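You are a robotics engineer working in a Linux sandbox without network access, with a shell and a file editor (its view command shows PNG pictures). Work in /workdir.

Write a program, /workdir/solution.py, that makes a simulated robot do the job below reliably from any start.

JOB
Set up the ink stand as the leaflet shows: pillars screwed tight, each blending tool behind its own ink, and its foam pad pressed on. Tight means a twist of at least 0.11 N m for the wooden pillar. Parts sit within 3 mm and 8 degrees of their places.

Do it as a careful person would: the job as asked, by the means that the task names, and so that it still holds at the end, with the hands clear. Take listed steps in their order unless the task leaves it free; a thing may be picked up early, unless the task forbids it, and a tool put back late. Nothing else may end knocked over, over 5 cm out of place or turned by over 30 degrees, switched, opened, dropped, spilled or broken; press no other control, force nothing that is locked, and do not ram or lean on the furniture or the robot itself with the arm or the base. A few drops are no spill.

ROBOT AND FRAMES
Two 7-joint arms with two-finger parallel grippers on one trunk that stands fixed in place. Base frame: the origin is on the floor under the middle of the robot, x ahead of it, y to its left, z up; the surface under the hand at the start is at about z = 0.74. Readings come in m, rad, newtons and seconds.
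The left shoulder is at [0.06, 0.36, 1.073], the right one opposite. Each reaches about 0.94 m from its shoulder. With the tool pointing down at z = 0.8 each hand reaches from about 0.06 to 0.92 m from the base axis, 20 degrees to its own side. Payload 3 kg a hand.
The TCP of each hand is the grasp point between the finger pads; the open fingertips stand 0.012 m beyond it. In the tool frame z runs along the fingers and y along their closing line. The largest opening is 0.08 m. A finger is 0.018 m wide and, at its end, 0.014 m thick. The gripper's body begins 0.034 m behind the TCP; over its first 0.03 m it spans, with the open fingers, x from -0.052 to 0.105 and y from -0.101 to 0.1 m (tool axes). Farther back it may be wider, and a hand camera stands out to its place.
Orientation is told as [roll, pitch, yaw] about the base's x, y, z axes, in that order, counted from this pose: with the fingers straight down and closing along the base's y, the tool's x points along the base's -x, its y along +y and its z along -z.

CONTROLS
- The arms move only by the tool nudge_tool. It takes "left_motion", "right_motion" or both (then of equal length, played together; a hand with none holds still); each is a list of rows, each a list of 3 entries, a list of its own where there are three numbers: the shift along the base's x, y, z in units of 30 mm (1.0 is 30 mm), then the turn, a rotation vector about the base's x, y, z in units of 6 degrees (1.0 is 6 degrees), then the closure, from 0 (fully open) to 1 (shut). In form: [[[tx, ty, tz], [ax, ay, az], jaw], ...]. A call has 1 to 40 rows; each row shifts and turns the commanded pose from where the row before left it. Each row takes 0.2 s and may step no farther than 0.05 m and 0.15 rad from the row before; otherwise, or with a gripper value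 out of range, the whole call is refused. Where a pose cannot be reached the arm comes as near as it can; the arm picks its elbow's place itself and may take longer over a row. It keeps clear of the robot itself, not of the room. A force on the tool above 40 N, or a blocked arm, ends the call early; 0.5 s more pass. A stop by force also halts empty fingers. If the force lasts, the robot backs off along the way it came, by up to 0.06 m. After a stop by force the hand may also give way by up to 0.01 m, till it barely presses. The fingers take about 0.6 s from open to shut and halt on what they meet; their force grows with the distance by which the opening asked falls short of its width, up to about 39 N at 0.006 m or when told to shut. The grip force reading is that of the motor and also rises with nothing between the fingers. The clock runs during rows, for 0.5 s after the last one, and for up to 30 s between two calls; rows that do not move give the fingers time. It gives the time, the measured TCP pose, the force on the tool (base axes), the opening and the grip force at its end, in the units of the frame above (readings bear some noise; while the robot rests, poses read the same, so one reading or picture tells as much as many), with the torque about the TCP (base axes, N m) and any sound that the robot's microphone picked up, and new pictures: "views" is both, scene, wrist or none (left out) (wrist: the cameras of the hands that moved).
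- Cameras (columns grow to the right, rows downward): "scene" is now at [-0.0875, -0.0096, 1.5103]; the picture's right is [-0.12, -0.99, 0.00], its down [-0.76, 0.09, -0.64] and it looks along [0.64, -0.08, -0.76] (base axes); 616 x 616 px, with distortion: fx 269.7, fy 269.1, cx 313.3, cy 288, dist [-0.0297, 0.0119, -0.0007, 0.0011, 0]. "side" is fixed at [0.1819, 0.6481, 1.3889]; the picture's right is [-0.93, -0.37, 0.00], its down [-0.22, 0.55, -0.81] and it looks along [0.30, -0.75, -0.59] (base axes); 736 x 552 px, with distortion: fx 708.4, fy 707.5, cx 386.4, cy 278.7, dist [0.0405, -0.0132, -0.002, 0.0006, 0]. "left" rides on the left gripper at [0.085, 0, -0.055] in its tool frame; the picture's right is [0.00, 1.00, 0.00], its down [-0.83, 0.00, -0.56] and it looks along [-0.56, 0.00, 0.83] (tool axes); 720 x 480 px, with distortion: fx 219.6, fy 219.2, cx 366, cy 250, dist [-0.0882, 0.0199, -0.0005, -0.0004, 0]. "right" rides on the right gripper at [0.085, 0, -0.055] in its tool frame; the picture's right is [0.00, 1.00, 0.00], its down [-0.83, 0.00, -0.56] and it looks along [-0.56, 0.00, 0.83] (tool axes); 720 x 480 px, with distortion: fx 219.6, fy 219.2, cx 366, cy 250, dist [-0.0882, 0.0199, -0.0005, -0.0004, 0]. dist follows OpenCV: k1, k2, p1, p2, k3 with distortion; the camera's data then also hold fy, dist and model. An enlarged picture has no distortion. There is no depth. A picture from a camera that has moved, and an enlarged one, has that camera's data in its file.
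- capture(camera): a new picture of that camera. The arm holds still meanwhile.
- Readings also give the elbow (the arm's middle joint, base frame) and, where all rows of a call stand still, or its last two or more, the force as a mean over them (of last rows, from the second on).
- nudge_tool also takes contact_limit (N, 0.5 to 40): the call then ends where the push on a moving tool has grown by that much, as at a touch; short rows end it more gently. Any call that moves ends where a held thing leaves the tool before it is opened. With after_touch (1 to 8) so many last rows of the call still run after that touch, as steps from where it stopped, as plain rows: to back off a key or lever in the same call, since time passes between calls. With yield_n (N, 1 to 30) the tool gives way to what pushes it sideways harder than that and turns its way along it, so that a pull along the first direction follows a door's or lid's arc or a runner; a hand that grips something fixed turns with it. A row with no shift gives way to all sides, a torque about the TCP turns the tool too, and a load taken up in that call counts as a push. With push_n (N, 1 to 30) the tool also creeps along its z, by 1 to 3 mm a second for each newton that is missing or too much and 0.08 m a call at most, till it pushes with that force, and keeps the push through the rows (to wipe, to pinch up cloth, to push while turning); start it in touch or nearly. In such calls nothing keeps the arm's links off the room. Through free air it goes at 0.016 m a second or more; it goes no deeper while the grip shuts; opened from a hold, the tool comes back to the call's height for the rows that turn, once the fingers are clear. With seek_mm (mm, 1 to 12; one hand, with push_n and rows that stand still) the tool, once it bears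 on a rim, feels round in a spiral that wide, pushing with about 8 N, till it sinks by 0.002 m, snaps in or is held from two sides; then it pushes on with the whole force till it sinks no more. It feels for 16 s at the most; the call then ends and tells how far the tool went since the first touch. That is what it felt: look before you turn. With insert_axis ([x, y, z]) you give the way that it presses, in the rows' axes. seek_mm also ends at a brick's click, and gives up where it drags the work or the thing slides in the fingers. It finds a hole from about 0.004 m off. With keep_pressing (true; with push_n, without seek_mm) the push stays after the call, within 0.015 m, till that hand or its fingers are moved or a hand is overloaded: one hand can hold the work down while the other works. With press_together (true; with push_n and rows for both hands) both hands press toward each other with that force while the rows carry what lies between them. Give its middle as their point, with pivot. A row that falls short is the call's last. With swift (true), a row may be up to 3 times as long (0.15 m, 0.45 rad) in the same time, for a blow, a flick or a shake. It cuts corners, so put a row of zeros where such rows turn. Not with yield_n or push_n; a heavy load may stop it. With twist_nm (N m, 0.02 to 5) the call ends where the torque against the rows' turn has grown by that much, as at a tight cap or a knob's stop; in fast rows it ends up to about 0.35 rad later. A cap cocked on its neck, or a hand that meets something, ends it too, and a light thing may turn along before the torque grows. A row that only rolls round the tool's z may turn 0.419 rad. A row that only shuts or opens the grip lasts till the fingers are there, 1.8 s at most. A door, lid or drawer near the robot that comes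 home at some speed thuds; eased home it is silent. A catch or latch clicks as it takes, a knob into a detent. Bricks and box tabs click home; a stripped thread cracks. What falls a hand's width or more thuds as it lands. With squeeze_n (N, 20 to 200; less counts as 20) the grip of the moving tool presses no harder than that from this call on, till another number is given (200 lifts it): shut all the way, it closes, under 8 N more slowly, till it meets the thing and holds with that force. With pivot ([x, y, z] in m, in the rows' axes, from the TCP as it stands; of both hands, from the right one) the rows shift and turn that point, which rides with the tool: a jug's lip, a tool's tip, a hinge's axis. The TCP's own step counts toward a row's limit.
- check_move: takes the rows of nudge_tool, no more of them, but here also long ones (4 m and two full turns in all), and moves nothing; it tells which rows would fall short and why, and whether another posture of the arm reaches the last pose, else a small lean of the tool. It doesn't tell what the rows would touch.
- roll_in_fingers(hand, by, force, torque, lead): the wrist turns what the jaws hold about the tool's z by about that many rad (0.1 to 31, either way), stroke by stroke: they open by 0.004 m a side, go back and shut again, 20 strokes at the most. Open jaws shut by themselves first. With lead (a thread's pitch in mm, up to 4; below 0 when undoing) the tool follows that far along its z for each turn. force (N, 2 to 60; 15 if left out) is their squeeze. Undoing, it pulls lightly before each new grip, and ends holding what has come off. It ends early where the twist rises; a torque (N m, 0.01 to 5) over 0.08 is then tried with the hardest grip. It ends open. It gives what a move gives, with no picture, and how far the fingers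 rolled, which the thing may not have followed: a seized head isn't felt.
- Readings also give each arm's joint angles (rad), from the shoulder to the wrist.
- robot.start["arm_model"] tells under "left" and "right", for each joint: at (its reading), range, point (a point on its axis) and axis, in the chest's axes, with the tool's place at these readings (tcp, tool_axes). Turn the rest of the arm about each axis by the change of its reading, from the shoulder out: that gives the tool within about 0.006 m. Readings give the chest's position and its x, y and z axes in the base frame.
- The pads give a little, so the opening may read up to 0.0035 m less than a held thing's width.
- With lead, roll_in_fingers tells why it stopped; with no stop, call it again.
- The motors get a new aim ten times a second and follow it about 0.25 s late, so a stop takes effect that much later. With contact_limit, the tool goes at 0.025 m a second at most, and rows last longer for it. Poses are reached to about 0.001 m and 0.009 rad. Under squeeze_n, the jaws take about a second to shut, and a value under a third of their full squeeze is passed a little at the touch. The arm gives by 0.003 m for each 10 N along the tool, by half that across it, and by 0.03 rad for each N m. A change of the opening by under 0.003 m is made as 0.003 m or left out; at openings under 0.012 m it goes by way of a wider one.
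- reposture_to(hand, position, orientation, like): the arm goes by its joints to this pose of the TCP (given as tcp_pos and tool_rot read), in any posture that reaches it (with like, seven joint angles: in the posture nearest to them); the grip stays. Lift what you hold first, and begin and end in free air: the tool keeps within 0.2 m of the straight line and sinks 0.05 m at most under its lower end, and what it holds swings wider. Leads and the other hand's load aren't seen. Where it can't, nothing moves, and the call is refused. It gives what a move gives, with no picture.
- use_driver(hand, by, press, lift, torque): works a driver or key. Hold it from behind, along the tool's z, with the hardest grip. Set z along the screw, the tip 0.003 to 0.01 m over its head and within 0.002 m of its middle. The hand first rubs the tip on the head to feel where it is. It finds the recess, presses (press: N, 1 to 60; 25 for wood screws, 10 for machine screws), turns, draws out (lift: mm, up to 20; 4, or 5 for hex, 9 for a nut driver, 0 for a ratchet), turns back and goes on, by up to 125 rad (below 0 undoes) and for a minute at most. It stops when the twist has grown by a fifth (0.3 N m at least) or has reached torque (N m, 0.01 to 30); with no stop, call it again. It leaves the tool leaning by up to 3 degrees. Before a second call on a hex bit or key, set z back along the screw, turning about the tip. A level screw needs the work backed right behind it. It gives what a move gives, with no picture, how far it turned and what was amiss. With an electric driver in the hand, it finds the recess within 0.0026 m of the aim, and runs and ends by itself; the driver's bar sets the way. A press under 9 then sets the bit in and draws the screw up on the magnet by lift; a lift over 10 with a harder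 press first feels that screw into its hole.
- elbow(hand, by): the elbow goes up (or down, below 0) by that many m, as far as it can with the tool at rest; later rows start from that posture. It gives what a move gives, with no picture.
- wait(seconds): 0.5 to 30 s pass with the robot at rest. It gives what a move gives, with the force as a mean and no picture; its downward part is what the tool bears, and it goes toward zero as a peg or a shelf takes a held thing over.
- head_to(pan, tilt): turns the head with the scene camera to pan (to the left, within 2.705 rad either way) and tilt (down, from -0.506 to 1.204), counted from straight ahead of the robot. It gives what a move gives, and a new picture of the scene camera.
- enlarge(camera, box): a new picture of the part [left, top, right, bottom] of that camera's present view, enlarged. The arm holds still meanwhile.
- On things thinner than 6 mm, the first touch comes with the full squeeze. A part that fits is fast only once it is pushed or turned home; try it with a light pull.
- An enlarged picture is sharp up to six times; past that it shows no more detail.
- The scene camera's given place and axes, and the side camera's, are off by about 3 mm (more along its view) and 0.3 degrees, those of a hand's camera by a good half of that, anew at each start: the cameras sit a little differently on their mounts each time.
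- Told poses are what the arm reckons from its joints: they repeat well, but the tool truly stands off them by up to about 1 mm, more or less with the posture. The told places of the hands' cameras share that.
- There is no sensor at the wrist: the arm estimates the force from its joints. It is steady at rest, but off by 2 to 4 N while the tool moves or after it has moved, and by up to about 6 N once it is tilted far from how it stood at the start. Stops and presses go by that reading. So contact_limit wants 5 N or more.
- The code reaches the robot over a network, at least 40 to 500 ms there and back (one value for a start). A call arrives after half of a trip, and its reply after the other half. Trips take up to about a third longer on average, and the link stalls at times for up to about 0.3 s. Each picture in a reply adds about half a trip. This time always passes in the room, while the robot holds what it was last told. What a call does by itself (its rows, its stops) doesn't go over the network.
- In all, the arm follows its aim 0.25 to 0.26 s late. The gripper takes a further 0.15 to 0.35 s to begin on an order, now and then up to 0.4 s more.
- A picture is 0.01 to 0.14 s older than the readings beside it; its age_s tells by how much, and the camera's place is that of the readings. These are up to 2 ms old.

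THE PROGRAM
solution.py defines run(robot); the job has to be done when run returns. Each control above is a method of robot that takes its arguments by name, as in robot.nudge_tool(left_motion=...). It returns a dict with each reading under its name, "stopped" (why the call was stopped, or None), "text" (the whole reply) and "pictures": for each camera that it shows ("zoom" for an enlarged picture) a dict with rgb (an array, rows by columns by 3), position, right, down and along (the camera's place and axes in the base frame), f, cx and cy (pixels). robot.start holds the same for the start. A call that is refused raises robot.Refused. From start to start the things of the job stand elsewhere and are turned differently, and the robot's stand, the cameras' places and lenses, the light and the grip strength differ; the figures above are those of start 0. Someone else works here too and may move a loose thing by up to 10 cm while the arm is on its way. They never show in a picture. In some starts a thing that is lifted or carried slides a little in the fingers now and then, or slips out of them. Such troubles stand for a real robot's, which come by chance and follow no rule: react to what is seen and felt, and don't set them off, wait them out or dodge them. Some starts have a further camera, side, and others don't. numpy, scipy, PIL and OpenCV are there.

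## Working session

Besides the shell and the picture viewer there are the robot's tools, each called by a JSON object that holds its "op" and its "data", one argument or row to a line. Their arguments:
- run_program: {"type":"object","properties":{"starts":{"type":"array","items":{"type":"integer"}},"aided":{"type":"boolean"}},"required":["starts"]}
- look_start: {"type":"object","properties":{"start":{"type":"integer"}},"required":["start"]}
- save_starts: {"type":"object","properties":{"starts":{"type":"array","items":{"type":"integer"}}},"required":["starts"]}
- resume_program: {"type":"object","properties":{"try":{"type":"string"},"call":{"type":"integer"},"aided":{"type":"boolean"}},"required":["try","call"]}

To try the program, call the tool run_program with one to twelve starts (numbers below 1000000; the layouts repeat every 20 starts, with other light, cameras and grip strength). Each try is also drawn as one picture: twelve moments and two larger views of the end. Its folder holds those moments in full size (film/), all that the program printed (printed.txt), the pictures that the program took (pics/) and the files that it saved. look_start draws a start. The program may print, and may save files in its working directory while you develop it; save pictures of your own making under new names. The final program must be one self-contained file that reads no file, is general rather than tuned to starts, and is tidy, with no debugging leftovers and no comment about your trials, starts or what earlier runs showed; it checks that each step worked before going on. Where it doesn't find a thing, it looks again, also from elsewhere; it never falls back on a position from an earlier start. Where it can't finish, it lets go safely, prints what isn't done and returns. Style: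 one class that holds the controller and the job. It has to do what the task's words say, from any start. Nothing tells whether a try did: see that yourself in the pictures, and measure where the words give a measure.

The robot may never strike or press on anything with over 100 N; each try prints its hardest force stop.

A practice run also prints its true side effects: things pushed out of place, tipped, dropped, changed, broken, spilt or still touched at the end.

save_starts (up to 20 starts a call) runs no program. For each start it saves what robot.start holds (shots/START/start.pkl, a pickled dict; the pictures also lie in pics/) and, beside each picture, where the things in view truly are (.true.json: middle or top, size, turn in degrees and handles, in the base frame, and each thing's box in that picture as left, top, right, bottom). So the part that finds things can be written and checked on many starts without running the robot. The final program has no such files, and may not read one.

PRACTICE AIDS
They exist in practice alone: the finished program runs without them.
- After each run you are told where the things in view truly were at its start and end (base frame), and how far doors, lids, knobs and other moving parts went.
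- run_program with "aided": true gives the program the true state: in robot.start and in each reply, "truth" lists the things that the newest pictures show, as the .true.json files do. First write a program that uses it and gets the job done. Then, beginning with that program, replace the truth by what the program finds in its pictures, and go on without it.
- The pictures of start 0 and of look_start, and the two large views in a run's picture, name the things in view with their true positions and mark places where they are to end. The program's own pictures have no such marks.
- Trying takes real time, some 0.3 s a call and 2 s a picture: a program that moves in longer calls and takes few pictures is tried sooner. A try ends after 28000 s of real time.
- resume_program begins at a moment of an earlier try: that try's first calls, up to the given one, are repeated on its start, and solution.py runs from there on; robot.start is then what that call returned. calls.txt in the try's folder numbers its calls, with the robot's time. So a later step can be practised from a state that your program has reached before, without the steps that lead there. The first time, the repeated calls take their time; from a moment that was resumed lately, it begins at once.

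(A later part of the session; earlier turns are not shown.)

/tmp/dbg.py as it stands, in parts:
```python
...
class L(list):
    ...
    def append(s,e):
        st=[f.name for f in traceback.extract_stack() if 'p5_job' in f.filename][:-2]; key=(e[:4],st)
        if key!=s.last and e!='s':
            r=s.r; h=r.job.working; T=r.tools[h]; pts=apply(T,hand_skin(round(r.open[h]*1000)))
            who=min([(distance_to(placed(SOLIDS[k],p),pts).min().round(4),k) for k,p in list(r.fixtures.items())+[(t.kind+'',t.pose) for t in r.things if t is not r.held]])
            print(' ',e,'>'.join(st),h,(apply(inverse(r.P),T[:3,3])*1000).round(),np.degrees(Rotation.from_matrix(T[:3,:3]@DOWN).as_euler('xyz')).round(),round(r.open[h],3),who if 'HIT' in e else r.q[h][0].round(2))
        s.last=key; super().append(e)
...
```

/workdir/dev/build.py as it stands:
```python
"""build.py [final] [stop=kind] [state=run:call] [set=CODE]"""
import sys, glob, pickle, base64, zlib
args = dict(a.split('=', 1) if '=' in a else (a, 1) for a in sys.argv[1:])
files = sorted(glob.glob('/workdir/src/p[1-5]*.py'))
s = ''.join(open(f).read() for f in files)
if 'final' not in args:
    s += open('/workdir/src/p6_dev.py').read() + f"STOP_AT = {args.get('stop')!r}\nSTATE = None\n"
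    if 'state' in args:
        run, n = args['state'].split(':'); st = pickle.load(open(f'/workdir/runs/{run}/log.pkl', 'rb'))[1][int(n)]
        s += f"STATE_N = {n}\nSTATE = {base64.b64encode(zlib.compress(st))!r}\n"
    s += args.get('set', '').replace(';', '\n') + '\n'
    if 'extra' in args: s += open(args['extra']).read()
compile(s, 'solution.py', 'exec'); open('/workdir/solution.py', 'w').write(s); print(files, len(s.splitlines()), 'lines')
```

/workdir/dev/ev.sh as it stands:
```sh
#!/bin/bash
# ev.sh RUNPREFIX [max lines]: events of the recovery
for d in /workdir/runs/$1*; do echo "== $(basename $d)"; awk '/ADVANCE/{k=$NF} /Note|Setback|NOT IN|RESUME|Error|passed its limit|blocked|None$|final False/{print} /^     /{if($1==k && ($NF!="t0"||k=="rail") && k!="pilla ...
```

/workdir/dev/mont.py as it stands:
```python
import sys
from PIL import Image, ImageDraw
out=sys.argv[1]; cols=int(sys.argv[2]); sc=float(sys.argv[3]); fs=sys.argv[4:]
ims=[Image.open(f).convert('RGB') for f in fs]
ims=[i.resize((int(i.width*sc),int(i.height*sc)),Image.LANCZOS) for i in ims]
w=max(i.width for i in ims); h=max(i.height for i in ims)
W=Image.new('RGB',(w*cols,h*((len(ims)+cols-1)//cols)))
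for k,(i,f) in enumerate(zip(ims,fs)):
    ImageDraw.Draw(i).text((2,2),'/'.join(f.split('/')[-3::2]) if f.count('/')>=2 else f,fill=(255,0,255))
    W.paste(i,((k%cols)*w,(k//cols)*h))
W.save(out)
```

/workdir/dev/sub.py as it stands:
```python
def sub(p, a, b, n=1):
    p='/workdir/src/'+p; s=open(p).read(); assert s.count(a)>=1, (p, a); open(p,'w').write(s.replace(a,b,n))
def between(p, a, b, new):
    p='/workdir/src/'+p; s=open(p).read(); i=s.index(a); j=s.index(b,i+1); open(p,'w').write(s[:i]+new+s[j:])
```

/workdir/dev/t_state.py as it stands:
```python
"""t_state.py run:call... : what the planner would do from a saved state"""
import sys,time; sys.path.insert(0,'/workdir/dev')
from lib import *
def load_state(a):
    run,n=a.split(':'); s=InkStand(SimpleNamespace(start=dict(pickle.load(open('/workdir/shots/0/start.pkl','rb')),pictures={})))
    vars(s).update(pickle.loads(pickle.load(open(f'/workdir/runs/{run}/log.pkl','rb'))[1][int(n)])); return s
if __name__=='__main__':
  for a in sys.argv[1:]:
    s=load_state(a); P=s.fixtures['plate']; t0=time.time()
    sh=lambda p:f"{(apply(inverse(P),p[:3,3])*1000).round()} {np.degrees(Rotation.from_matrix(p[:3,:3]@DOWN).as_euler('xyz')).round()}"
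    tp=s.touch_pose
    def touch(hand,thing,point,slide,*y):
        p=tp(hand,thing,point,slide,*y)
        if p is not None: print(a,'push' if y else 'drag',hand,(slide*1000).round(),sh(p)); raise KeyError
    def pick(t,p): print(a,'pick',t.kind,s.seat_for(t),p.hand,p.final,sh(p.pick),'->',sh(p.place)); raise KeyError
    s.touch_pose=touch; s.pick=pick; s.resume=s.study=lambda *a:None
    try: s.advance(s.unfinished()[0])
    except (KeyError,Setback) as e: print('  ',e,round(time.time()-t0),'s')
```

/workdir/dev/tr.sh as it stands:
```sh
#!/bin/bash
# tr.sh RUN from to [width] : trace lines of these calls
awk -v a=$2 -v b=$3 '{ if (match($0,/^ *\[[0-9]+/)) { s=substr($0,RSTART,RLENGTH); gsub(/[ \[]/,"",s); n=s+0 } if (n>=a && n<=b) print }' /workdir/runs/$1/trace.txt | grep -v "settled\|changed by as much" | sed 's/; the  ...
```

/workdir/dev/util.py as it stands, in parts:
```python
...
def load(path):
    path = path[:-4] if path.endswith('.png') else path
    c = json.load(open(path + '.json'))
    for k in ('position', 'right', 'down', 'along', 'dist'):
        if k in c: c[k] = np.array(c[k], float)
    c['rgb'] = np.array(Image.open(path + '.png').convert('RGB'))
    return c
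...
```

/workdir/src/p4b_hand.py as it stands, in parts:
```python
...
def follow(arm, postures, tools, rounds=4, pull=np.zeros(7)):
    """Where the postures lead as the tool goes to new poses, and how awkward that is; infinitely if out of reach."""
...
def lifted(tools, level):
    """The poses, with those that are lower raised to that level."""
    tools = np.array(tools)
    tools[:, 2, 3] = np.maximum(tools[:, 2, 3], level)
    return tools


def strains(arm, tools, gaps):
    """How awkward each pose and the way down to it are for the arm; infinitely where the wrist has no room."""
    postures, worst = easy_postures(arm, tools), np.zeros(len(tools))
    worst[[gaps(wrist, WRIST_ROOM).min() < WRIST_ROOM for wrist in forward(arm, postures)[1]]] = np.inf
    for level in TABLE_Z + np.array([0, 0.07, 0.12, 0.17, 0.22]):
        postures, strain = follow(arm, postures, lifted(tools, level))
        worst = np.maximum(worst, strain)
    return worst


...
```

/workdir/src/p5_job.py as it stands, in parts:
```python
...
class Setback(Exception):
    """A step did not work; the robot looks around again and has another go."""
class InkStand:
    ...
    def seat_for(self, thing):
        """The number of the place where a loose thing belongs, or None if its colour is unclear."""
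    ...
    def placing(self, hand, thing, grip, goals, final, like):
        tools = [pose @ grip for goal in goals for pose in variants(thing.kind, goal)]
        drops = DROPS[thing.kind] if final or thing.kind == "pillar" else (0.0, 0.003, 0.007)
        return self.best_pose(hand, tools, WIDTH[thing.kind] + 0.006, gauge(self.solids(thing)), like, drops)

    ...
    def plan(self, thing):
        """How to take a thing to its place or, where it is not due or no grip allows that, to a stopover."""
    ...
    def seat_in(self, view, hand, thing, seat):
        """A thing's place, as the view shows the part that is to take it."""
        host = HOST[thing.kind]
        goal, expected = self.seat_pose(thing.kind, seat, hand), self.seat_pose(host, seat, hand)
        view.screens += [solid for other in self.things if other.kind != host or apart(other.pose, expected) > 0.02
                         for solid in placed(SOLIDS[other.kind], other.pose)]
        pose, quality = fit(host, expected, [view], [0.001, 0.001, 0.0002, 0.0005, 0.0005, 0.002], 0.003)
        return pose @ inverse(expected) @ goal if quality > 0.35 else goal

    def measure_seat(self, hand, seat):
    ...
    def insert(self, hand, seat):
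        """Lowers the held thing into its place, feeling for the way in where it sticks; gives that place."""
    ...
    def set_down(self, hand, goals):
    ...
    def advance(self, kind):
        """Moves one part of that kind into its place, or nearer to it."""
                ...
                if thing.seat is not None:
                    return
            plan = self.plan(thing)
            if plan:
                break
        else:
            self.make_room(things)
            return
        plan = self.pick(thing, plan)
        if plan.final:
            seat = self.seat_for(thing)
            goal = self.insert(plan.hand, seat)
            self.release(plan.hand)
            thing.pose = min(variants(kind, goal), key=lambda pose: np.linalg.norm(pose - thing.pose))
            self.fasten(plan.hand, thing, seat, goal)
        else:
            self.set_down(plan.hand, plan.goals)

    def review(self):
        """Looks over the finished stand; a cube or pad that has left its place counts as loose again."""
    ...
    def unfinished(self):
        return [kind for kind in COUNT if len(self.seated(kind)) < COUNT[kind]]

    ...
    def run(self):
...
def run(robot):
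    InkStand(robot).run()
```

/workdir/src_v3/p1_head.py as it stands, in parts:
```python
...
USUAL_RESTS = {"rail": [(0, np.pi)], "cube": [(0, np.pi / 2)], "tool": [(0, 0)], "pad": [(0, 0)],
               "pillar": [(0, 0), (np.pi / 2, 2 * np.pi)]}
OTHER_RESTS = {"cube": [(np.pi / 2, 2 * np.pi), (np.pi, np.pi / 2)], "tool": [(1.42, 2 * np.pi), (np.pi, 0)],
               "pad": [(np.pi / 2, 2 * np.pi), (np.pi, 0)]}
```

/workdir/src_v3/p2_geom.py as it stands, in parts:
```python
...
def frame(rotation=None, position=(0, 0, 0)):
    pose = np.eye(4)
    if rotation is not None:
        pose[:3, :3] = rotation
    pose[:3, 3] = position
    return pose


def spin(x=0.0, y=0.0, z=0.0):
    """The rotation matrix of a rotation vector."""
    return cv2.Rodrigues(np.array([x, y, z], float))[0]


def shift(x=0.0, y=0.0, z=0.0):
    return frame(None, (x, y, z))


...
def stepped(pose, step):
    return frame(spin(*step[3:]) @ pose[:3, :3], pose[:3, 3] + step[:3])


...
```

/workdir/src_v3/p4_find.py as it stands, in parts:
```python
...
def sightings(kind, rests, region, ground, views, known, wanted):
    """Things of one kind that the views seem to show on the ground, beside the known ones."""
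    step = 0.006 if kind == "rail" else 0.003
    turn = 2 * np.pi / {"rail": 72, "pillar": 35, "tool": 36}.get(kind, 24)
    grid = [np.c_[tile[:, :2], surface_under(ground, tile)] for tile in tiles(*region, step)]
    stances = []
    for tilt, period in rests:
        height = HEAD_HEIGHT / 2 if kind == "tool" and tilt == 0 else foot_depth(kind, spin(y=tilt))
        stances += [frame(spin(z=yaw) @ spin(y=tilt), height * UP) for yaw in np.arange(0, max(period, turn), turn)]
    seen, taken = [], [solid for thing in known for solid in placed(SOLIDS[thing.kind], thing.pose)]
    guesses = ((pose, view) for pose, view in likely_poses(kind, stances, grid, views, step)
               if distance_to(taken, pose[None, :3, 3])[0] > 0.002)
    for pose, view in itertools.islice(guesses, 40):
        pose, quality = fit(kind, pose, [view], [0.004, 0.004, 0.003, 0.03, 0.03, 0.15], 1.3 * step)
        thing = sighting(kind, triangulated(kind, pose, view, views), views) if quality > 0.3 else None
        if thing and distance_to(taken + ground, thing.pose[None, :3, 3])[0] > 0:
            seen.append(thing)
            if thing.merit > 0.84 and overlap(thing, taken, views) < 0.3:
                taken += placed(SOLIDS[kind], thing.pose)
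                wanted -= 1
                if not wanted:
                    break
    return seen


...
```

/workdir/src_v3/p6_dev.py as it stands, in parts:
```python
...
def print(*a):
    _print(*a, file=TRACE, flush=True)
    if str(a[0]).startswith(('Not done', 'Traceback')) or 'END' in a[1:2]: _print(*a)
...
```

```bash
cd /workdir && python dev/build.py state=028_start68:266 extra=dev/x_drop.py set='SEED=0;AR=(0.05,.3);INJECT=[]'
```

```text
['/workdir/src/p1_head.py', '/workdir/src/p2_geom.py', '/workdir/src/p3_vision.py', '/workdir/src/p4_find.py', '/workdir/src/p4b_hand.py', '/workdir/src/p5_job.py'] 1827 lines
```

{"op": "resume_program", "data": {
  "try": "028_start68",
  "call": 266,
  "aided": true
}}

```text
start 68: the program ran to its end; ended at 2107 s after 794 calls; force stops 0; side effects: none; picture: runs/029_start68/film.png
truly, at the start (base frame, m): five hole rail middle [0.555, -0.03, 0.764], turned -90.0 degrees; brown ink cube middle [0.489, -0.332, 0.76], turned -178.0 degrees; brown blending tool middle [0.49, 0.225, 0.793], turned -90.0 degrees; brown foam pad middle [0.405, 0.24, 0.755], turned -90.0 degrees; blue ink cube middle [0.313, -0.149, 0.76], turned -15.0 degrees; blue blending tool middle [0.55, 0.2, 0.793], turned -90.0 degrees; blue foam pad middle [0.349, 0.265, 0.755], turned -45.0 degrees; green ink cube middle [0.344, -0.372, 0.76], turned -90.0 degrees; green blending tool middle [0.55, 0.25, 0.793], turned -90.0 degrees; green foam pad middle [0.405, 0.3, 0.755], turned -90.0 degrees; red ink cube middle [0.566, -0.347, 0.76], turned 166.0 degrees; red blending tool middle [0.49, 0.275, 0.793], turned -90.0 degrees; red foam pad middle [0.335, 0.21, 0.755], turned -90.0 degrees; yellow ink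 cube middle [0.294, -0.413, 0.755], turned -116.0 degrees; yellow blending tool middle [0.55, 0.3, 0.793], turned -90.0 degrees; yellow foam pad middle [0.405, 0.18, 0.755], turned -90.0 degrees
truly, at the end (base frame, m): five hole rail middle [0.454, -0.03, 0.838], turned -90.0 degrees; brown ink cube middle [0.392, 0.058, 0.771], turned 90.0 degrees; brown blending tool middle [0.453, 0.058, 0.824], turned -90.0 degrees; brown foam pad middle [0.405, 0.24, 0.755], turned -90.0 degrees; blue ink cube middle [0.392, 0.014, 0.771], turned 0.0 degrees; blue blending tool middle [0.453, 0.014, 0.824], turned -107.0 degrees; blue foam pad middle [0.349, 0.265, 0.755], turned -45.0 degrees; green ink cube middle [0.392, -0.029, 0.771], turned 90.0 degrees; green blending tool middle [0.453, -0.03, 0.824], turned -90.0 degrees; green foam pad middle [0.405, 0.3, 0.755], turned -90.0 degrees; red ink cube middle [0.392, -0.074, 0.771], turned -179.0 degrees; red blending tool middle [0.508, 0.195, 0.845], turned -90.0 degrees; red foam pad middle [0.335, 0.21, 0.755], turned -90.0 degrees; yellow ink cube middle [0.393, -0.118, 0.771], turned -90.0 degrees; yellow blending tool middle [0.453, -0.118, 0.824], turned -120.0 degrees; yellow foam pad middle [0.405, 0.18, 0.755], turned -90.0 degrees
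Not done: 1 of 5 tools are not in place.
Not done: 5 of 5 pads are not in place.
[1059 2107s cpu743] END ['tool', 'pad']
[1060 2107s cpu743] END true errors {'rail': [1.4], 'cube': [1.4, 1.4, 1.8, 1.4, 0.6], 'tool': [2.5, 2.5, 2.5, 275.1, 2.5], 'pad': [217.1, 292.9, 350.6, 326.5, 320.7]}
```

```bash
cd /workdir; dev/ev.sh 029_start68 40; grep "^     tool" runs/029_start68/trace.txt | tail -6 | cut -c1-150; grep "IN PLACE tool\|IN PLACE rail\|held tool\|cal " runs/029_start68/trace.txt runs/028_start68/trace.txt | cut -c1-200
```

```text
== 029_start68
[339] plan cube 4 right  pick [298 -416 768] [0 -17 155] place [349 -273 776] [0 -17 150]
[375] INJECT cube 0 [-72 -222 42]
[453] INJECT cube 0.24 [116 -237 117]
Setback: the cube cannot be set down as it is held
[650] INJECT tool 0.26 [84 223 179]
Setback: the tool is not where it was
Setback: no tool can be found and gripped
Setback: no tool can be found and gripped
Setback: no tool can be found and gripped
Setback: the tool is not where it was
Setback: no tool can be found and gripped
Setback: no tool can be found and gripped
[951] plan tool 3 None
Setback: the tool is not where it was
Setback: no tool can be found and gripped
Setback: no tool can be found and gripped
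[1048] plan tool 3 None
Setback: the tool is not where it was
     tool 0.79 40 [550.0, 299.9, 820.3] tilt 1.2 yaw -0.0 | yellow err [0.1, 0.4, 1.4] t0
     tool 0.83 41 [550.4, 299.7, 819.9] tilt 0.8 yaw -0.0 | yellow err [0.8, -0.1, 0.9] t0
     tool 0.73 239 [550.0, 198.9, 819.9] tilt 2.2 yaw -0.0 | blue err [-0.3, -2.1, 0.9] t0
     tool 0.67 None [215.7, -240.9, 747.1] tilt 1.6 yaw -0.0 | yellow err [-237.4, -122.2, -102.8] t0
     tool 0.95 None [486.9, 19.9, 773.1] tilt 73.2 yaw -40.9 | blue err [9.0, 5.8, -58.4] t0
     tool 0.57 None [475.8, 116.4, 766.4] tilt 0.5 yaw 0.0 | brown err [23.0, 58.3, -83.6] t0
runs/029_start68/trace.txt:[607 1229s cpu149] held tool [0.95 0.95] open 0.0288 change [-0.8, 0.1, 0.3] [-0.0, 0.1, 0.0] | brown err [0.6, -1.7, -1.2] t0
runs/029_start68/trace.txt:[616 1240s cpu150] IN PLACE tool [-0.5, -0.3, -1.1] 1.0
runs/029_start68/trace.txt:[628 1262s cpu152] held tool [0.88 0.9 ] open 0.0288 change [-0.5, 0.1, -0.2] [0.1, -0.0, -0.0] | green err [1.1, -0.9, -0.6] t0
runs/029_start68/trace.txt:[639 1275s cpu152] IN PLACE tool [-0.6, -0.3, -0.9] 1.0
runs/029_start68/trace.txt:[735 1457s cpu256] held tool [0.87 0.93] open 0.0288 change [0.2, 0.1, 0.2] [0.2, -1.5, 0.0] | yellow err [0.9, -1.1, -0.4] t0
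runs/029_start68/trace.txt:[741 1465s cpu256] IN PLACE tool [-0.3, 0.4, -0.3] 0.2
runs/029_start68/trace.txt:[753 1484s cpu258] held tool [0.93 0.95] open 0.0288 change [-0.7, 0.0, 3.2] [0.3, -0.1, -0.0] | blue err [1.3, -1.3, -0.5] t0
runs/029_start68/trace.txt:[764 1497s cpu258] IN PLACE tool [-0.0, -0.2, -1.1] 1.2
runs/028_start68/trace.txt:[29 34s cpu3] cal right [425.3, -30.1, 767.4] tilt 0.1 yaw 0.2 [-0.7, 0.8, -0.2, -1.6, 1.9, -5.4]
runs/028_start68/trace.txt:[62 74s cpu4] cal left [424.7, -30.2, 768.1] tilt 0.0 yaw 0.1 [1.0, 1.3, -0.6, 2.4, 1.8, 0.6]
runs/028_start68/trace.txt:[266 637s cpu196] IN PLACE rail [-0.2, -0.4, 0.3] 0.2
```

```bash
cd /workdir && cat > dev/t_margin.py <<'EOF'
"""t_margin.py run... : for each saved state, how often a slightly different grip makes the planned placing impossible"""
import sys; sys.path.insert(0,'/workdir/dev')
from t_state import *
from multiprocessing import Pool
def one(run):
    out=[]; rng=np.random.default_rng(0)
    for n in pickle.load(open(f'/workdir/runs/{run}/log.pkl','rb'))[1]:
        s=load_state(f'{run}:{n}'); got=[]
        def pick(t,p): got.append((t,p)); raise KeyError
        s.pick=pick; s.resume=s.make_room=lambda *a:None
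        try: s.advance(s.unfinished()[0])
        except KeyError: pass
        if not got: continue
        t,p=got[0]; bad=0
        for k in range(6):
            g=stepped(p.grip,rng.normal(size=6)*[.0005,0,.0005,.006,.01,.006])
            bad+=not any(s.placing(p.hand,t,g,[goal@shift(z=-0.01)@frame(spin(y=-lean))@shift(z=0.01) for goal in p.goals],p.final,p.pick)[1] is not None for lean in ((0,.04,.08,.12) if t.kind=='cube' else (0,)))
        out.append(f"{t.kind[:2]}{s.seat_for(t)}{p.hand[0].upper()}{'' if p.final else 's'}{p.cost:.0f}"+(f'!{bad}' if bad else ''))
    return run+' '+' '.join(out)
if __name__=='__main__':
    with Pool(2) as P:
        for o in P.imap(one,sys.argv[1:]): print(o,flush=True)
EOF
export OMP_NUM_THREADS=1; R="027_start56 027_start58 027_start59 029_start68"; python dev/t_margin.py $R
cat > /tmp/e4.py <<'EOF'
from sub import *
sub('p4b_hand.py', """        postures, strain = follow(arm, postures, lifted(tools, level))
        worst = np.maximum(worst, strain)
""", """        lower, (postures, strain) = postures, follow(arm, postures, lifted(tools, level))
        worst = np.maximum(worst, strain + 10 * np.abs(postures - lower).max(1) ** 2)
""")
sub('p5_job.py', """        plan = self.pick(thing, plan)
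        if plan.final:
""", """        plan = self.pick(thing, plan)
        if plan and plan.final:
""")
sub('p5_job.py', """        else:
            self.set_down(plan.hand, plan.goals)
""", """        elif plan:
            self.set_down(plan.hand, plan.goals)
""")
sub('p1_head.py', '''OTHER_RESTS = {"cube": [(np.pi / 2, 2 * np.pi), (np.pi, np.pi / 2)], "tool": [(1.42, 2 * np.pi), (np.pi, 0)],
               "pad": [(np.pi / 2, 2 * np.pi), (np.pi, 0)]}''', '''OTHER_RESTS = {"cube": [(np.pi / 2, 2 * np.pi), (np.pi, np.pi / 2)], "tool": [(0, 0), (1.42, 2 * np.pi), (np.pi, 0)],
               "pad": [(np.pi / 2, 2 * np.pi), (np.pi, 0)]}''')
sub('p4_find.py', '''if kind == "tool" and tilt == 0 else''', '''if rests is USUAL_RESTS["tool"] else''')
EOF
PYTHONPATH=dev python /tmp/e4.py;  python dev/t_margin.py $R
```

```text
027_start56 pi0R3 pi1Rs4 pi1R3 ra0R3 cu1R3 cu2R3 cu2R4 cu0R3 cu0L3 cu4L4 cu3L4 to0L3 to3L2 to1L3 to4L2 to2L3 pa2L3 pa3L3 pa1L4 pa0L3 pa4L3
027_start58 pi0Rs4 pi0R2 pi1Rs4 pi1R3 ra0R3 cu4L4 cu2R4 cu0R4 cu0R3 cu3L6!1 cu1L3 to0L3 to2L3 to1L3 to3L2 to4L2 pa2L3 pa0L3 pa3L3 pa1L4 pa4L3
027_start59 pi0R3 pi1Rs4 pi1R3 ra0R3 cu2R2 cu0R3 cu4R3!1 cu4L4 cu1R6!2 cu3R2 to0L3 to1L3 to2L2 to3L2 to4L2 pa2L5 pa0R6 pa1R4 pa3R3 pa4R5
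029_start68 cu0R3 cu2R4 cu4Rs11 cu4L4 cu4L4 cu3R3 cu3R3 cu1L3 cu3L4 to0L3 to2L2 to3L2 to1L3 to4L3 to1L3 to3L4
027_start56 pi0R3 pi1Rs4 pi1R3 ra0R3 cu1R4 cu2R3 cu2R4 cu0R3 cu0L4 cu4L4 cu3L4 to0L3 to3L2 to1L3 to4L3 to2L3 pa2L3 pa3L3 pa1L4 pa0L3 pa4L3
027_start58 pi0Rs4 pi0R3 pi1Rs4 pi1R3 ra0R3 cu4L4 cu2R4 cu0R4 cu0L4 cu3L6!1 cu1L4 to0L3 to2L3 to1L3 to3L2 to4L3 pa2L3 pa0L3 pa3L3 pa1L4 pa4L3
027_start59 pi0R3 pi1Rs4 pi1R3 ra0R3 cu2R3 cu0R3 cu4L5 cu4L4 cu1R6!2 cu3R3 to0L3 to1L3 to2L3 to3L2 to4L3 pa2L6 pa0R6 pa1R4 pa3R3 pa4R5
029_start68 cu0R3 cu2R4 cu4Rs11 cu4L4 cu4L4 cu3R4 cu3L4 cu1L3 cu3L4 to0L3 to2L3 to3L2 to1L3 to4L3 to1L3 to3L4
```

```bash
cd /workdir && export OMP_NUM_THREADS=1; grep "survey" runs/029_start68/trace.txt | cut -d' ' -f1 | tr '\n' ' '; cat dev/t_survey.py; sed -n '/^def fit(/,/^def fit_mount/p' src/p3_vision.py
```

```text
[293 [410 [486 [540 [683 [720 [792 [822 [852 [891 [921 [951 [988 [1018 [1048 """t_survey.py [-v] runglob[:call]... : replays logged surveys and compares with the logged truth"""
import sys,time,re; sys.path.insert(0,'/workdir/dev')
import lib
from lib import *
from multiprocessing import Pool
cv2.setNumThreads(1); VERB='-v' in sys.argv
def cases(a):
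    g,_,only=a.partition(':')
    for d in sorted(glob.glob('/workdir/runs/'+g)):
        ns=[int(m) for m in re.findall(r'^\[(\d+) .*?\] survey',open(d+'/trace.txt').read(),re.M)]
        for n in (ns[1:5] if only=='later' else ns[:1] if only=='first' else [int(only)] if only else ns[:5]): yield d.split('/')[-1],n
def setup(run,n):
    log=pickle.load(open(f'/workdir/runs/{run}/log.pkl','rb'))[0]
    ks=[k for k in sorted(log) if k<=n and log[k]['camera'] in HANDS and log[k]['pose'][2,3]>1.05][-6:]
    V=[runview(run,k) for k in ks]; e=V[-1][1]
    s=InkStand(SimpleNamespace(start=dict(pickle.load(open('/workdir/shots/0/start.pkl','rb')),pictures={})))
    s.fixtures=dict(e['fixtures']); s.plates=dict.fromkeys(HANDS,s.fixtures['plate']); s.working='right'; s.order='brown blue green red yellow'.split()
    s.things=[SimpleNamespace(**t) for t in e['things']]
    s.overviews=lambda h:[v for v,x in V if x['camera']==h]
    return s,V,e['truth']
def job(c):
    s,V,T=setup(*c); t=time.time(); s.survey(); out=[]; low=1
    mid=lambda x:apply(x.pose,[0,0,-.0265*(x.kind=='tool')])
    for x in s.things:
        if x.seat is None:
            d,n=min([(np.linalg.norm(mid(x)-t_['centre']),n) for n,t_ in T.items() if x.kind in n],default=(0,'')); low=min(low,x.merit)
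            if d>.008 or VERB or (x.kind=='pillar' and x.merit<.7): out.append(f"{'PHANTOM ' if d>.008 else ''}{x.kind} m{x.merit:.2f} h{x.hue and round(x.hue)} {(apply(inverse(s.fixtures['plate']),x.pose[:3,3])*1000).round().astype(int).tolist()} t{np.degrees(tilt_of(x.pose)):.0f}")
    for n,t_ in T.items():
        if any(k in n for k in COUNT) and not any(x.kind in n and np.linalg.norm(mid(x)-t_['centre'])<.008 for x in s.things): out.append('MISS '+n+str((apply(inverse(s.fixtures['plate']),t_['centre'])*1000).round().astype(int).tolist())+f"t{t_['tilt']}")
    if sum(x.kind=='pillar' for x in s.things)<2: out.append('MISS pillar')
    return c,time.time()-t,low,out
if __name__=='__main__':
    C=[c for a in sys.argv[1:] if a!='-v' for c in cases(a)]; ts=[]; lows=[]
    with Pool(2) as p:
        for c,t,low,o in p.imap(job,C):
            ts.append(t); lows.append(low)
            if o: print(*c,'; '.join(o),flush=True)
    print(len(C),'surveys; seconds',np.percentile(ts,[50,100]).round(),'lowest merits',np.sort(lows)[:8].round(2))
def fit(kind, guess, views, freedom, reach=0.003, axes=np.eye(3)):
    """Fits a shape to the views. freedom is how far each of the six motions, along axes, may be off."""
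    freedom = np.kron(np.eye(2), axes) @ np.diag(freedom)
    pose, found = guess, []
    for width in np.r_[reach, np.geomspace(reach, 0.0008, 4), 0.0008]:
        found = [f for f in (find_edges(kind, pose, view, width) for view in views) if f]
        if not found:
            break
        jacobian = np.concatenate([motion_jacobian(f, pose[:3, 3]) for f in found])
        pose = stepped(pose, robust_step(jacobian, found, width, difference(pose, guess), freedom))
    return pose, agreement(found)


def fit_mount(plate, views):
```

```bash
cd /workdir && export OMP_NUM_THREADS=1; python dev/t_survey.py -v 029_start68:683 029_start68:792 029_start68:822 029_start68:852 029_start68:951 029_start68:1048 | sed 's/pad m[^;]*;\?//g' | cut -c1-400; sed -n '/^def agreement/,/^def fit(/p' src/p3_vision.py | head -30
```

```text
029_start68 683 tool m0.83 h4 [83, 224, 103] t2;  tool m0.79 h227 [125, 230, 50] t3; tool m0.79 h40 [126, 330, 52] t1;    
029_start68 792 tool m0.80 h4 [84, 224, 103] t1;     
029_start68 822 tool m0.82 h4 [84, 225, 103] t1;     
029_start68 852 tool m0.82 h4 [84, 224, 102] t2;     
029_start68 951 tool m0.81 h4 [84, 225, 103] t1;     
029_start68 1048 tool m0.81 h5 [84, 224, 103] t2;     
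6 surveys; seconds [ 82. 106.] lowest merits [0.79 0.8  0.81 0.81 0.82 0.82]
def agreement(found):
    """The share of an outline that lies on edges; an outline that is mostly hidden counts less."""
    if not found:
        return 0.0
    hits = sum((f.trust * np.exp(-0.5 * (f.offset / (3 * f.noise)) ** 2)).sum() for f in found)
    return float(hits / sum(max(len(f.points), min(40, 0.5 * f.whole)) for f in found))


def fit(kind, guess, views, freedom, reach=0.003, axes=np.eye(3)):
```

```bash
cd /workdir && grep "ADVANCE tool" runs/029_start68/trace.txt | head -8 | tr '\n' ' '; tail -1 runs/029_start68/calls.txt; grep "^764 " runs/029_start68/calls.txt; python dev/build.py state=029_start68:764 extra=dev/x_drop.py set='SEED=0;AR=(0.1,.9);INJECT=[]'
```

```text
[590 1203s cpu147] ADVANCE tool [616 1240s cpu150] ADVANCE tool [639 1275s cpu152] ADVANCE tool [683 1329s cpu199] ADVANCE tool [720 1403s cpu254] ADVANCE tool [741 1465s cpu256] ADVANCE tool [764 1497s cpu258] ADVANCE tool [792 1526s cpu312] ADVANCE tool 1060 2107.1 s capture
764 1497.2 s enlarge
['/workdir/src/p1_head.py', '/workdir/src/p2_geom.py', '/workdir/src/p3_vision.py', '/workdir/src/p4_find.py', '/workdir/src/p4b_hand.py', '/workdir/src/p5_job.py'] 1827 lines
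```

{"op": "resume_program", "data": {
  "try": "029_start68",
  "call": 764,
  "aided": true
}}

```text
start 68: the program ran to its end; ended at 2331 s after 403 calls; force stops 1, the hardest at 46 N; side effects: none; picture: runs/030_start68/film.png
truly, at the start (base frame, m): five hole rail middle [0.555, -0.03, 0.764], turned -90.0 degrees; brown ink cube middle [0.489, -0.332, 0.76], turned -178.0 degrees; brown blending tool middle [0.49, 0.225, 0.793], turned -90.0 degrees; brown foam pad middle [0.405, 0.24, 0.755], turned -90.0 degrees; blue ink cube middle [0.313, -0.149, 0.76], turned -15.0 degrees; blue blending tool middle [0.55, 0.2, 0.793], turned -90.0 degrees; blue foam pad middle [0.349, 0.265, 0.755], turned -45.0 degrees; green ink cube middle [0.344, -0.372, 0.76], turned -90.0 degrees; green blending tool middle [0.55, 0.25, 0.793], turned -90.0 degrees; green foam pad middle [0.405, 0.3, 0.755], turned -90.0 degrees; red ink cube middle [0.566, -0.347, 0.76], turned 166.0 degrees; red blending tool middle [0.49, 0.275, 0.793], turned -90.0 degrees; red foam pad middle [0.335, 0.21, 0.755], turned -90.0 degrees; yellow ink cube middle [0.294, -0.413, 0.755], turned -116.0 degrees; yellow blending tool middle [0.55, 0.3, 0.793], turned -90.0 degrees; yellow foam pad middle [0.405, 0.18, 0.755], turned -90.0 degrees
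truly, at the end (base frame, m): five hole rail middle [0.423, -0.021, 0.809], turned -105.0 degrees; brown ink cube middle [0.501, -0.196, 0.764], turned 148.0 degrees; brown blending tool middle [0.614, -0.209, 0.751], turned -172.0 degrees; brown foam pad middle [0.405, 0.24, 0.755], turned -90.0 degrees; blue ink cube middle [0.394, 0.014, 0.774], turned -1.0 degrees; blue blending tool middle [0.532, 0.022, 0.761], turned 18.0 degrees; blue foam pad middle [0.349, 0.265, 0.755], turned -45.0 degrees; green ink cube middle [0.393, -0.03, 0.776], turned 79.0 degrees; green blending tool middle [0.466, -0.038, 0.78], turned -139.0 degrees; green foam pad middle [0.405, 0.3, 0.755], turned -90.0 degrees; red ink cube middle [0.325, -0.097, 0.766], turned 6.0 degrees; red blending tool middle [0.444, -0.063, 0.799], turned -127.0 degrees; red foam pad middle [0.335, 0.21, 0.755], turned -90.0 degrees; yellow ink cube middle [0.344, -0.123, 0.766], turned -93.0 degrees; yellow blending tool middle [0.001, -0.217, 0.057], turned 132.0 degrees; yellow foam pad middle [0.405, 0.18, 0.755], turned -90.0 degrees
Not done: 1 of 5 tools are not in place.
Not done: 5 of 5 pads are not in place.
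[1166 2331s cpu871] END ['tool', 'pad']
[1167 2331s cpu871] END true errors {'rail': [144.0], 'cube': [375.9, 103.6, 105.6, 172.2, 149.7], 'tool': [418.7, 198.9, 145.0, 128.7, 996.0], 'pad': [217.1, 292.9, 350.6, 326.5, 320.7]}
```

```bash
cd /workdir; dev/tr.sh 030_start68 764 900 210 | grep -v "^     pad" | head -40; ls runs/030_start68/film
```

```text
[791 1507s] survey [94.7 278.7 44.0]
     tool 0.82 None [554.6 11.5 765.4] tilt 81.0 yaw -25.2 | blue err [-0.8 0.1 0.3] t80
[791 1507s] ADVANCE tool
[791 1507s] plan tool 3 right cost 6.3 final True open 0.042 pick [556.1 9.9 776.2] rpy [17.1 29.6 -13.4] place [456.9 -76.8 863.5] rpy [-0.1 -50.0 120.1]
[797 1546s] inspect tool 0.9 222 [557.5 11.3 761.6] tilt 80.5 yaw -25.1 | blue err [2.2 -0.1 -3.7] t80
[797 1546s] plan tool None None
[797 1546s] ADVANCE tool
Setback: no tool can be found and gripped
[827 1582s] survey [95.2 278.8 44.0]
     tool 0.85 None [471.5 -61.5 785.1] tilt 94.9 yaw 58.8 | green err [-2.4 3.0 7.3] t80
[827 1582s] ADVANCE tool
[827 1582s] plan tool 3 None
[836 1623s] inspect tool 0.9 125 [473.1 -62.8 781.4] tilt 77.4 yaw -18.9 | green err [-1.1 0.8 -4.3] t80
[836 1623s] plan tool None None
Setback: no tool can be found and gripped
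[866 1690s] survey [94.4 279.0 44.0]
     tool 0.83 5 [509.0 193.4 870.6] tilt 1.9 yaw 0.0 | red err [-0.9 -0.4 -0.4] t0
[866 1690s] ADVANCE tool
[866 1690s] plan tool 3 left cost 2.4 final True open 0.042 pick [509.0 193.4 879.6] rpy [0.0 0.0 0.0] place [455.3 -74.1 858.4] rpy [0.1 0.0 -45.0]
[870 1724s] inspect tool 0.96 5 [510.0 193.4 870.5] tilt 1.1 yaw 0.0 | red err [1.5 -0.7 -0.5] t0
[870 1724s] plan tool 3 left cost 2.3 final True open 0.042 pick [510.0 193.4 879.5] rpy [0.0 0.0 0.0] place [455.3 -74.1 858.4] rpy [0.1 0.0 -45.0]
[878 1737s] held tool [0.89 0.94] open 0.029 change [-0.2 0.1 -0.3] [0.2 -0.2 -0.0] | red err [0.9 -1.5 -0.6] t0
[878 1737s] seat shift [0.0 0.0 0.0 -0.0 -0.0 -0.0] q 0.11
[882 1744s] release at [454.5 -74.5 849.3] tilt 0.3 yaw -45.0 [-0.5 1.1 0.8] [0.805 0.428 0.03 2.08 -0.037 0.641 0.077]
[885 1747s] inspect tool 0.0 5 [454.8 -74.2 849.6] tilt 0.0 yaw -45.0 | red err [10.8 -11.2 24.6] t30
Setback: the tool is not where it was
00_637s.png
01_732s.png
02_859s.png
03_954s.png
04_1078s.png
05_1196s.png
06_1422s.png
07_1578s.png
08_1749s.png
09_1968s.png
10_2314s.png
11_2331s.png
```

```bash
cd /workdir && python - <<'EOF'
import re
def T(r): return {int(l.split()[0]):float(l.split()[1]) for l in open(f'runs/{r}/calls.txt') if l[0].isdigit()}
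a,b=T('029_start68'),T('030_start68')
last=0
for n in range(2,766):
    if n in a and n in b and n-1 in b:
        d=(b[n]-b[n-1])-(a[n]-a[n-1])
        if abs(d)>.7: print(n,a[n],b[n],round(d,1),end=' | ')
EOF
head -3 runs/030_start68/trace.txt | cut -c1-200; python dev/mont.py pics/m.png 4 0.45 runs/030_start68/film/0[4-7]*.png
```

```text
303 712.8 710.0 -2.8 | 316 730.5 729.5 1.4 | 337 764.3 763.3 0.9 | 366 812.7 812.9 0.8 | 396 849.6 848.6 -0.8 | 400 857.0 855.3 -0.7 | 401 858.8 856.3 -0.8 | 404 862.5 859.3 -0.7 | 409 867.8 863.9 -0.8 | 412 901.7 897.0 -0.8 | 416 907.7 904.3 0.8 | 475 985.3 980.5 -0.8 | 476 987.0 983.0 0.8 | 477 988.0 984.7 0.7 | 518 1077.0 1072.8 -0.7 | 522 1082.5 1076.9 -0.7 | 528 1089.5 1083.3 -0.8 | 529 1091.2 1084.3 -0.7 | 531 1095.6 1087.8 -0.9 | 535 1099.4 1093.0 0.7 | 559 1154.1 1148.3 0.7 | 588 1201.9 1195.8 -0.7 | 606 1229.4 1221.9 -0.7 | 613 1237.8 1228.8 -1.5 | 619 1247.5 1237.2 -0.8 | 664 1308.3 1298.4 0.8 | 665 1309.3 1300.2 0.8 | 674 1321.1 1310.6 -0.8 | 685 1362.5 1351.2 -0.7 | 686 1364.3 1352.1 -0.9 | 709 1391.5 1378.8 0.8 | 711 1395.1 1381.6 -0.8 | 722 1436.4 1421.5 -0.8 | 733 1454.4 1437.9 -0.7 | 734 1456.9 1439.5 -0.9 | 761 1494.5 1476.3 -1.0 | [791 1507s cpu72] survey [94.7, 278.7, 44.0]
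     tool 0.82 None [554.6, 11.5, 765.4] tilt 81.0 yaw -25.2 | blue err [-0.8, 0.1, 0.3] t80
     pad 0.9 24 [404.3, 240.8, 754.2] tilt 0.9 yaw 0.0 | brown err [-0.7, 0.8, -0.8] t0
```

View /workdir/pics/m.png

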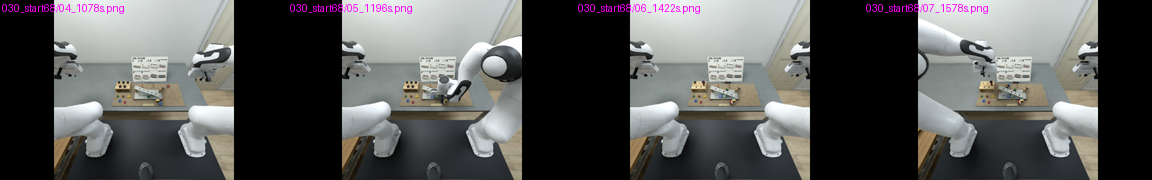

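```bash
cd /workdir; grep "stopped" runs/030_start68/trace.txt | grep -v "as much" | cut -c1-220; cat > /tmp/q.py <<'EOF'
import re,glob,collections,numpy as np
Q=collections.defaultdict(list)
for f in sorted(glob.glob('runs/02[0-9]*/trace.txt')):
    k=None
    for l in open(f):
        m=re.search(r'held (\w+) ',l)
        if m and '] held' in l: k=m[1]
        m=re.search(r'seat shift .* q ([\d.]+)',l)
        if m: Q[k].append(float(m[1]))
for k,v in Q.items(): print(k,len(v),np.sort(v)[:8],np.median(v))
EOF
python /tmp/q.py
```

```text
pillar 58 [0.93 0.95 0.96 0.96 0.96 0.97 0.98 0.98] 0.99
rail 24 [0.94 0.94 0.95 0.95 0.95 0.96 0.97 0.97] 0.98
cube 125 [0.23 0.27 0.54 0.69 0.71 0.73 0.74 0.76] 0.92
tool 94 [0.84 0.86 0.87 0.88 0.88 0.88 0.88 0.89] 0.94
pad 92 [0.23 0.26 0.47 0.64 0.8  0.8  0.82 0.82] 0.94
```

```bash
cd /workdir && grep -B2 -A4 -E "seat shift .* q 0\.[0-4]" runs/02*/trace.txt | grep -E "plan|seat shift|PLACE" | sed 's/runs.//; s/trace.txt.//; s/ cpu[0-9]*//; s/final.*place/place/' | cut -c1-170
```

```text
020_start20/[298 707s] plan cube 0 right cost 3.1 place [487.5, 8.2, 783.8] rpy [-0.1, 45.1, -180.0]
020_start20/[308 723s] seat shift [0.0, 0.0, 0.0, 0.0, 0.0, -0.0] q 0.23
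020_start20/[319 736s] IN PLACE cube [0.3, -0.9, 0.9] 2.7
020_start38/[445 999s] plan pad 2 left cost 2.7 place [454.8, -79.6, 872.7] rpy [0.1, -0.1, -60.0]
020_start38/[451 1010s] seat shift [0.0, 0.0, 0.0, -0.0, 0.0, 0.0] q 0.23
020_start38/[460 1022s] IN PLACE pad [0.3, 0.1, -0.3] 0.0
021_start27/[572 1090s] plan pad 4 left cost 4.8 place [453.6, -168.9, 873.3] rpy [0.0, 10.0, -135.0]
021_start27/[581 1104s] seat shift [-0.0, -0.2, 0.0, 0.0, 0.0, -0.0] q 0.47
021_start27/[587 1111s] IN PLACE pad [0.0, -0.8, -0.5] 0.0
027_start57/[428 906s] plan pad 2 left cost 2.9 place [605.0, -29.9, 873.3] rpy [0.0, 0.0, -45.0]
027_start57/[434 915s] seat shift [0.0, 0.0, 0.0, 0.0, -0.0, -0.0] q 0.26
027_start57/[441 923s] IN PLACE pad [-0.5, 0.4, -0.2] 0.0
027_start60/[233 576s] plan cube 0 right cost 3.2 place [487.1, 7.9, 783.8] rpy [-0.0, 45.0, -179.9]
027_start60/[243 595s] seat shift [0.0, 0.0, 0.0, -0.0, 0.0, -0.0] q 0.27
027_start60/[250 602s] IN PLACE cube [0.9, -0.6, 0.3] 0.7
```

```bash
cd /workdir && cat > /tmp/e5.py <<'EOF'
from sub import *
sub('p5_job.py', '''        """A thing's place, as the view shows the part that is to take it."""
''', '''        """A thing's place, as the view shows the part that is to take it; only a cube or a pad may hide that part."""
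''')
sub('p5_job.py', """        return pose @ inverse(expected) @ goal if quality > 0.35 else goal
""", """        if quality > 0.35:
            return pose @ inverse(expected) @ goal
        if thing is self.held and thing.kind not in ("cube", "pad"):
            raise Setback(f"the {host} is not where it was")
        return goal
""")
EOF
PYTHONPATH=dev python /tmp/e5.py; python dev/build.py extra=dev/x_drop.py set='SEED=1;AR=(0.1,1);INJECT=["rail","cube","tool","pad"]'
```

```text
['/workdir/src/p1_head.py', '/workdir/src/p2_geom.py', '/workdir/src/p3_vision.py', '/workdir/src/p4_find.py', '/workdir/src/p4b_hand.py', '/workdir/src/p5_job.py'] 1829 lines
```

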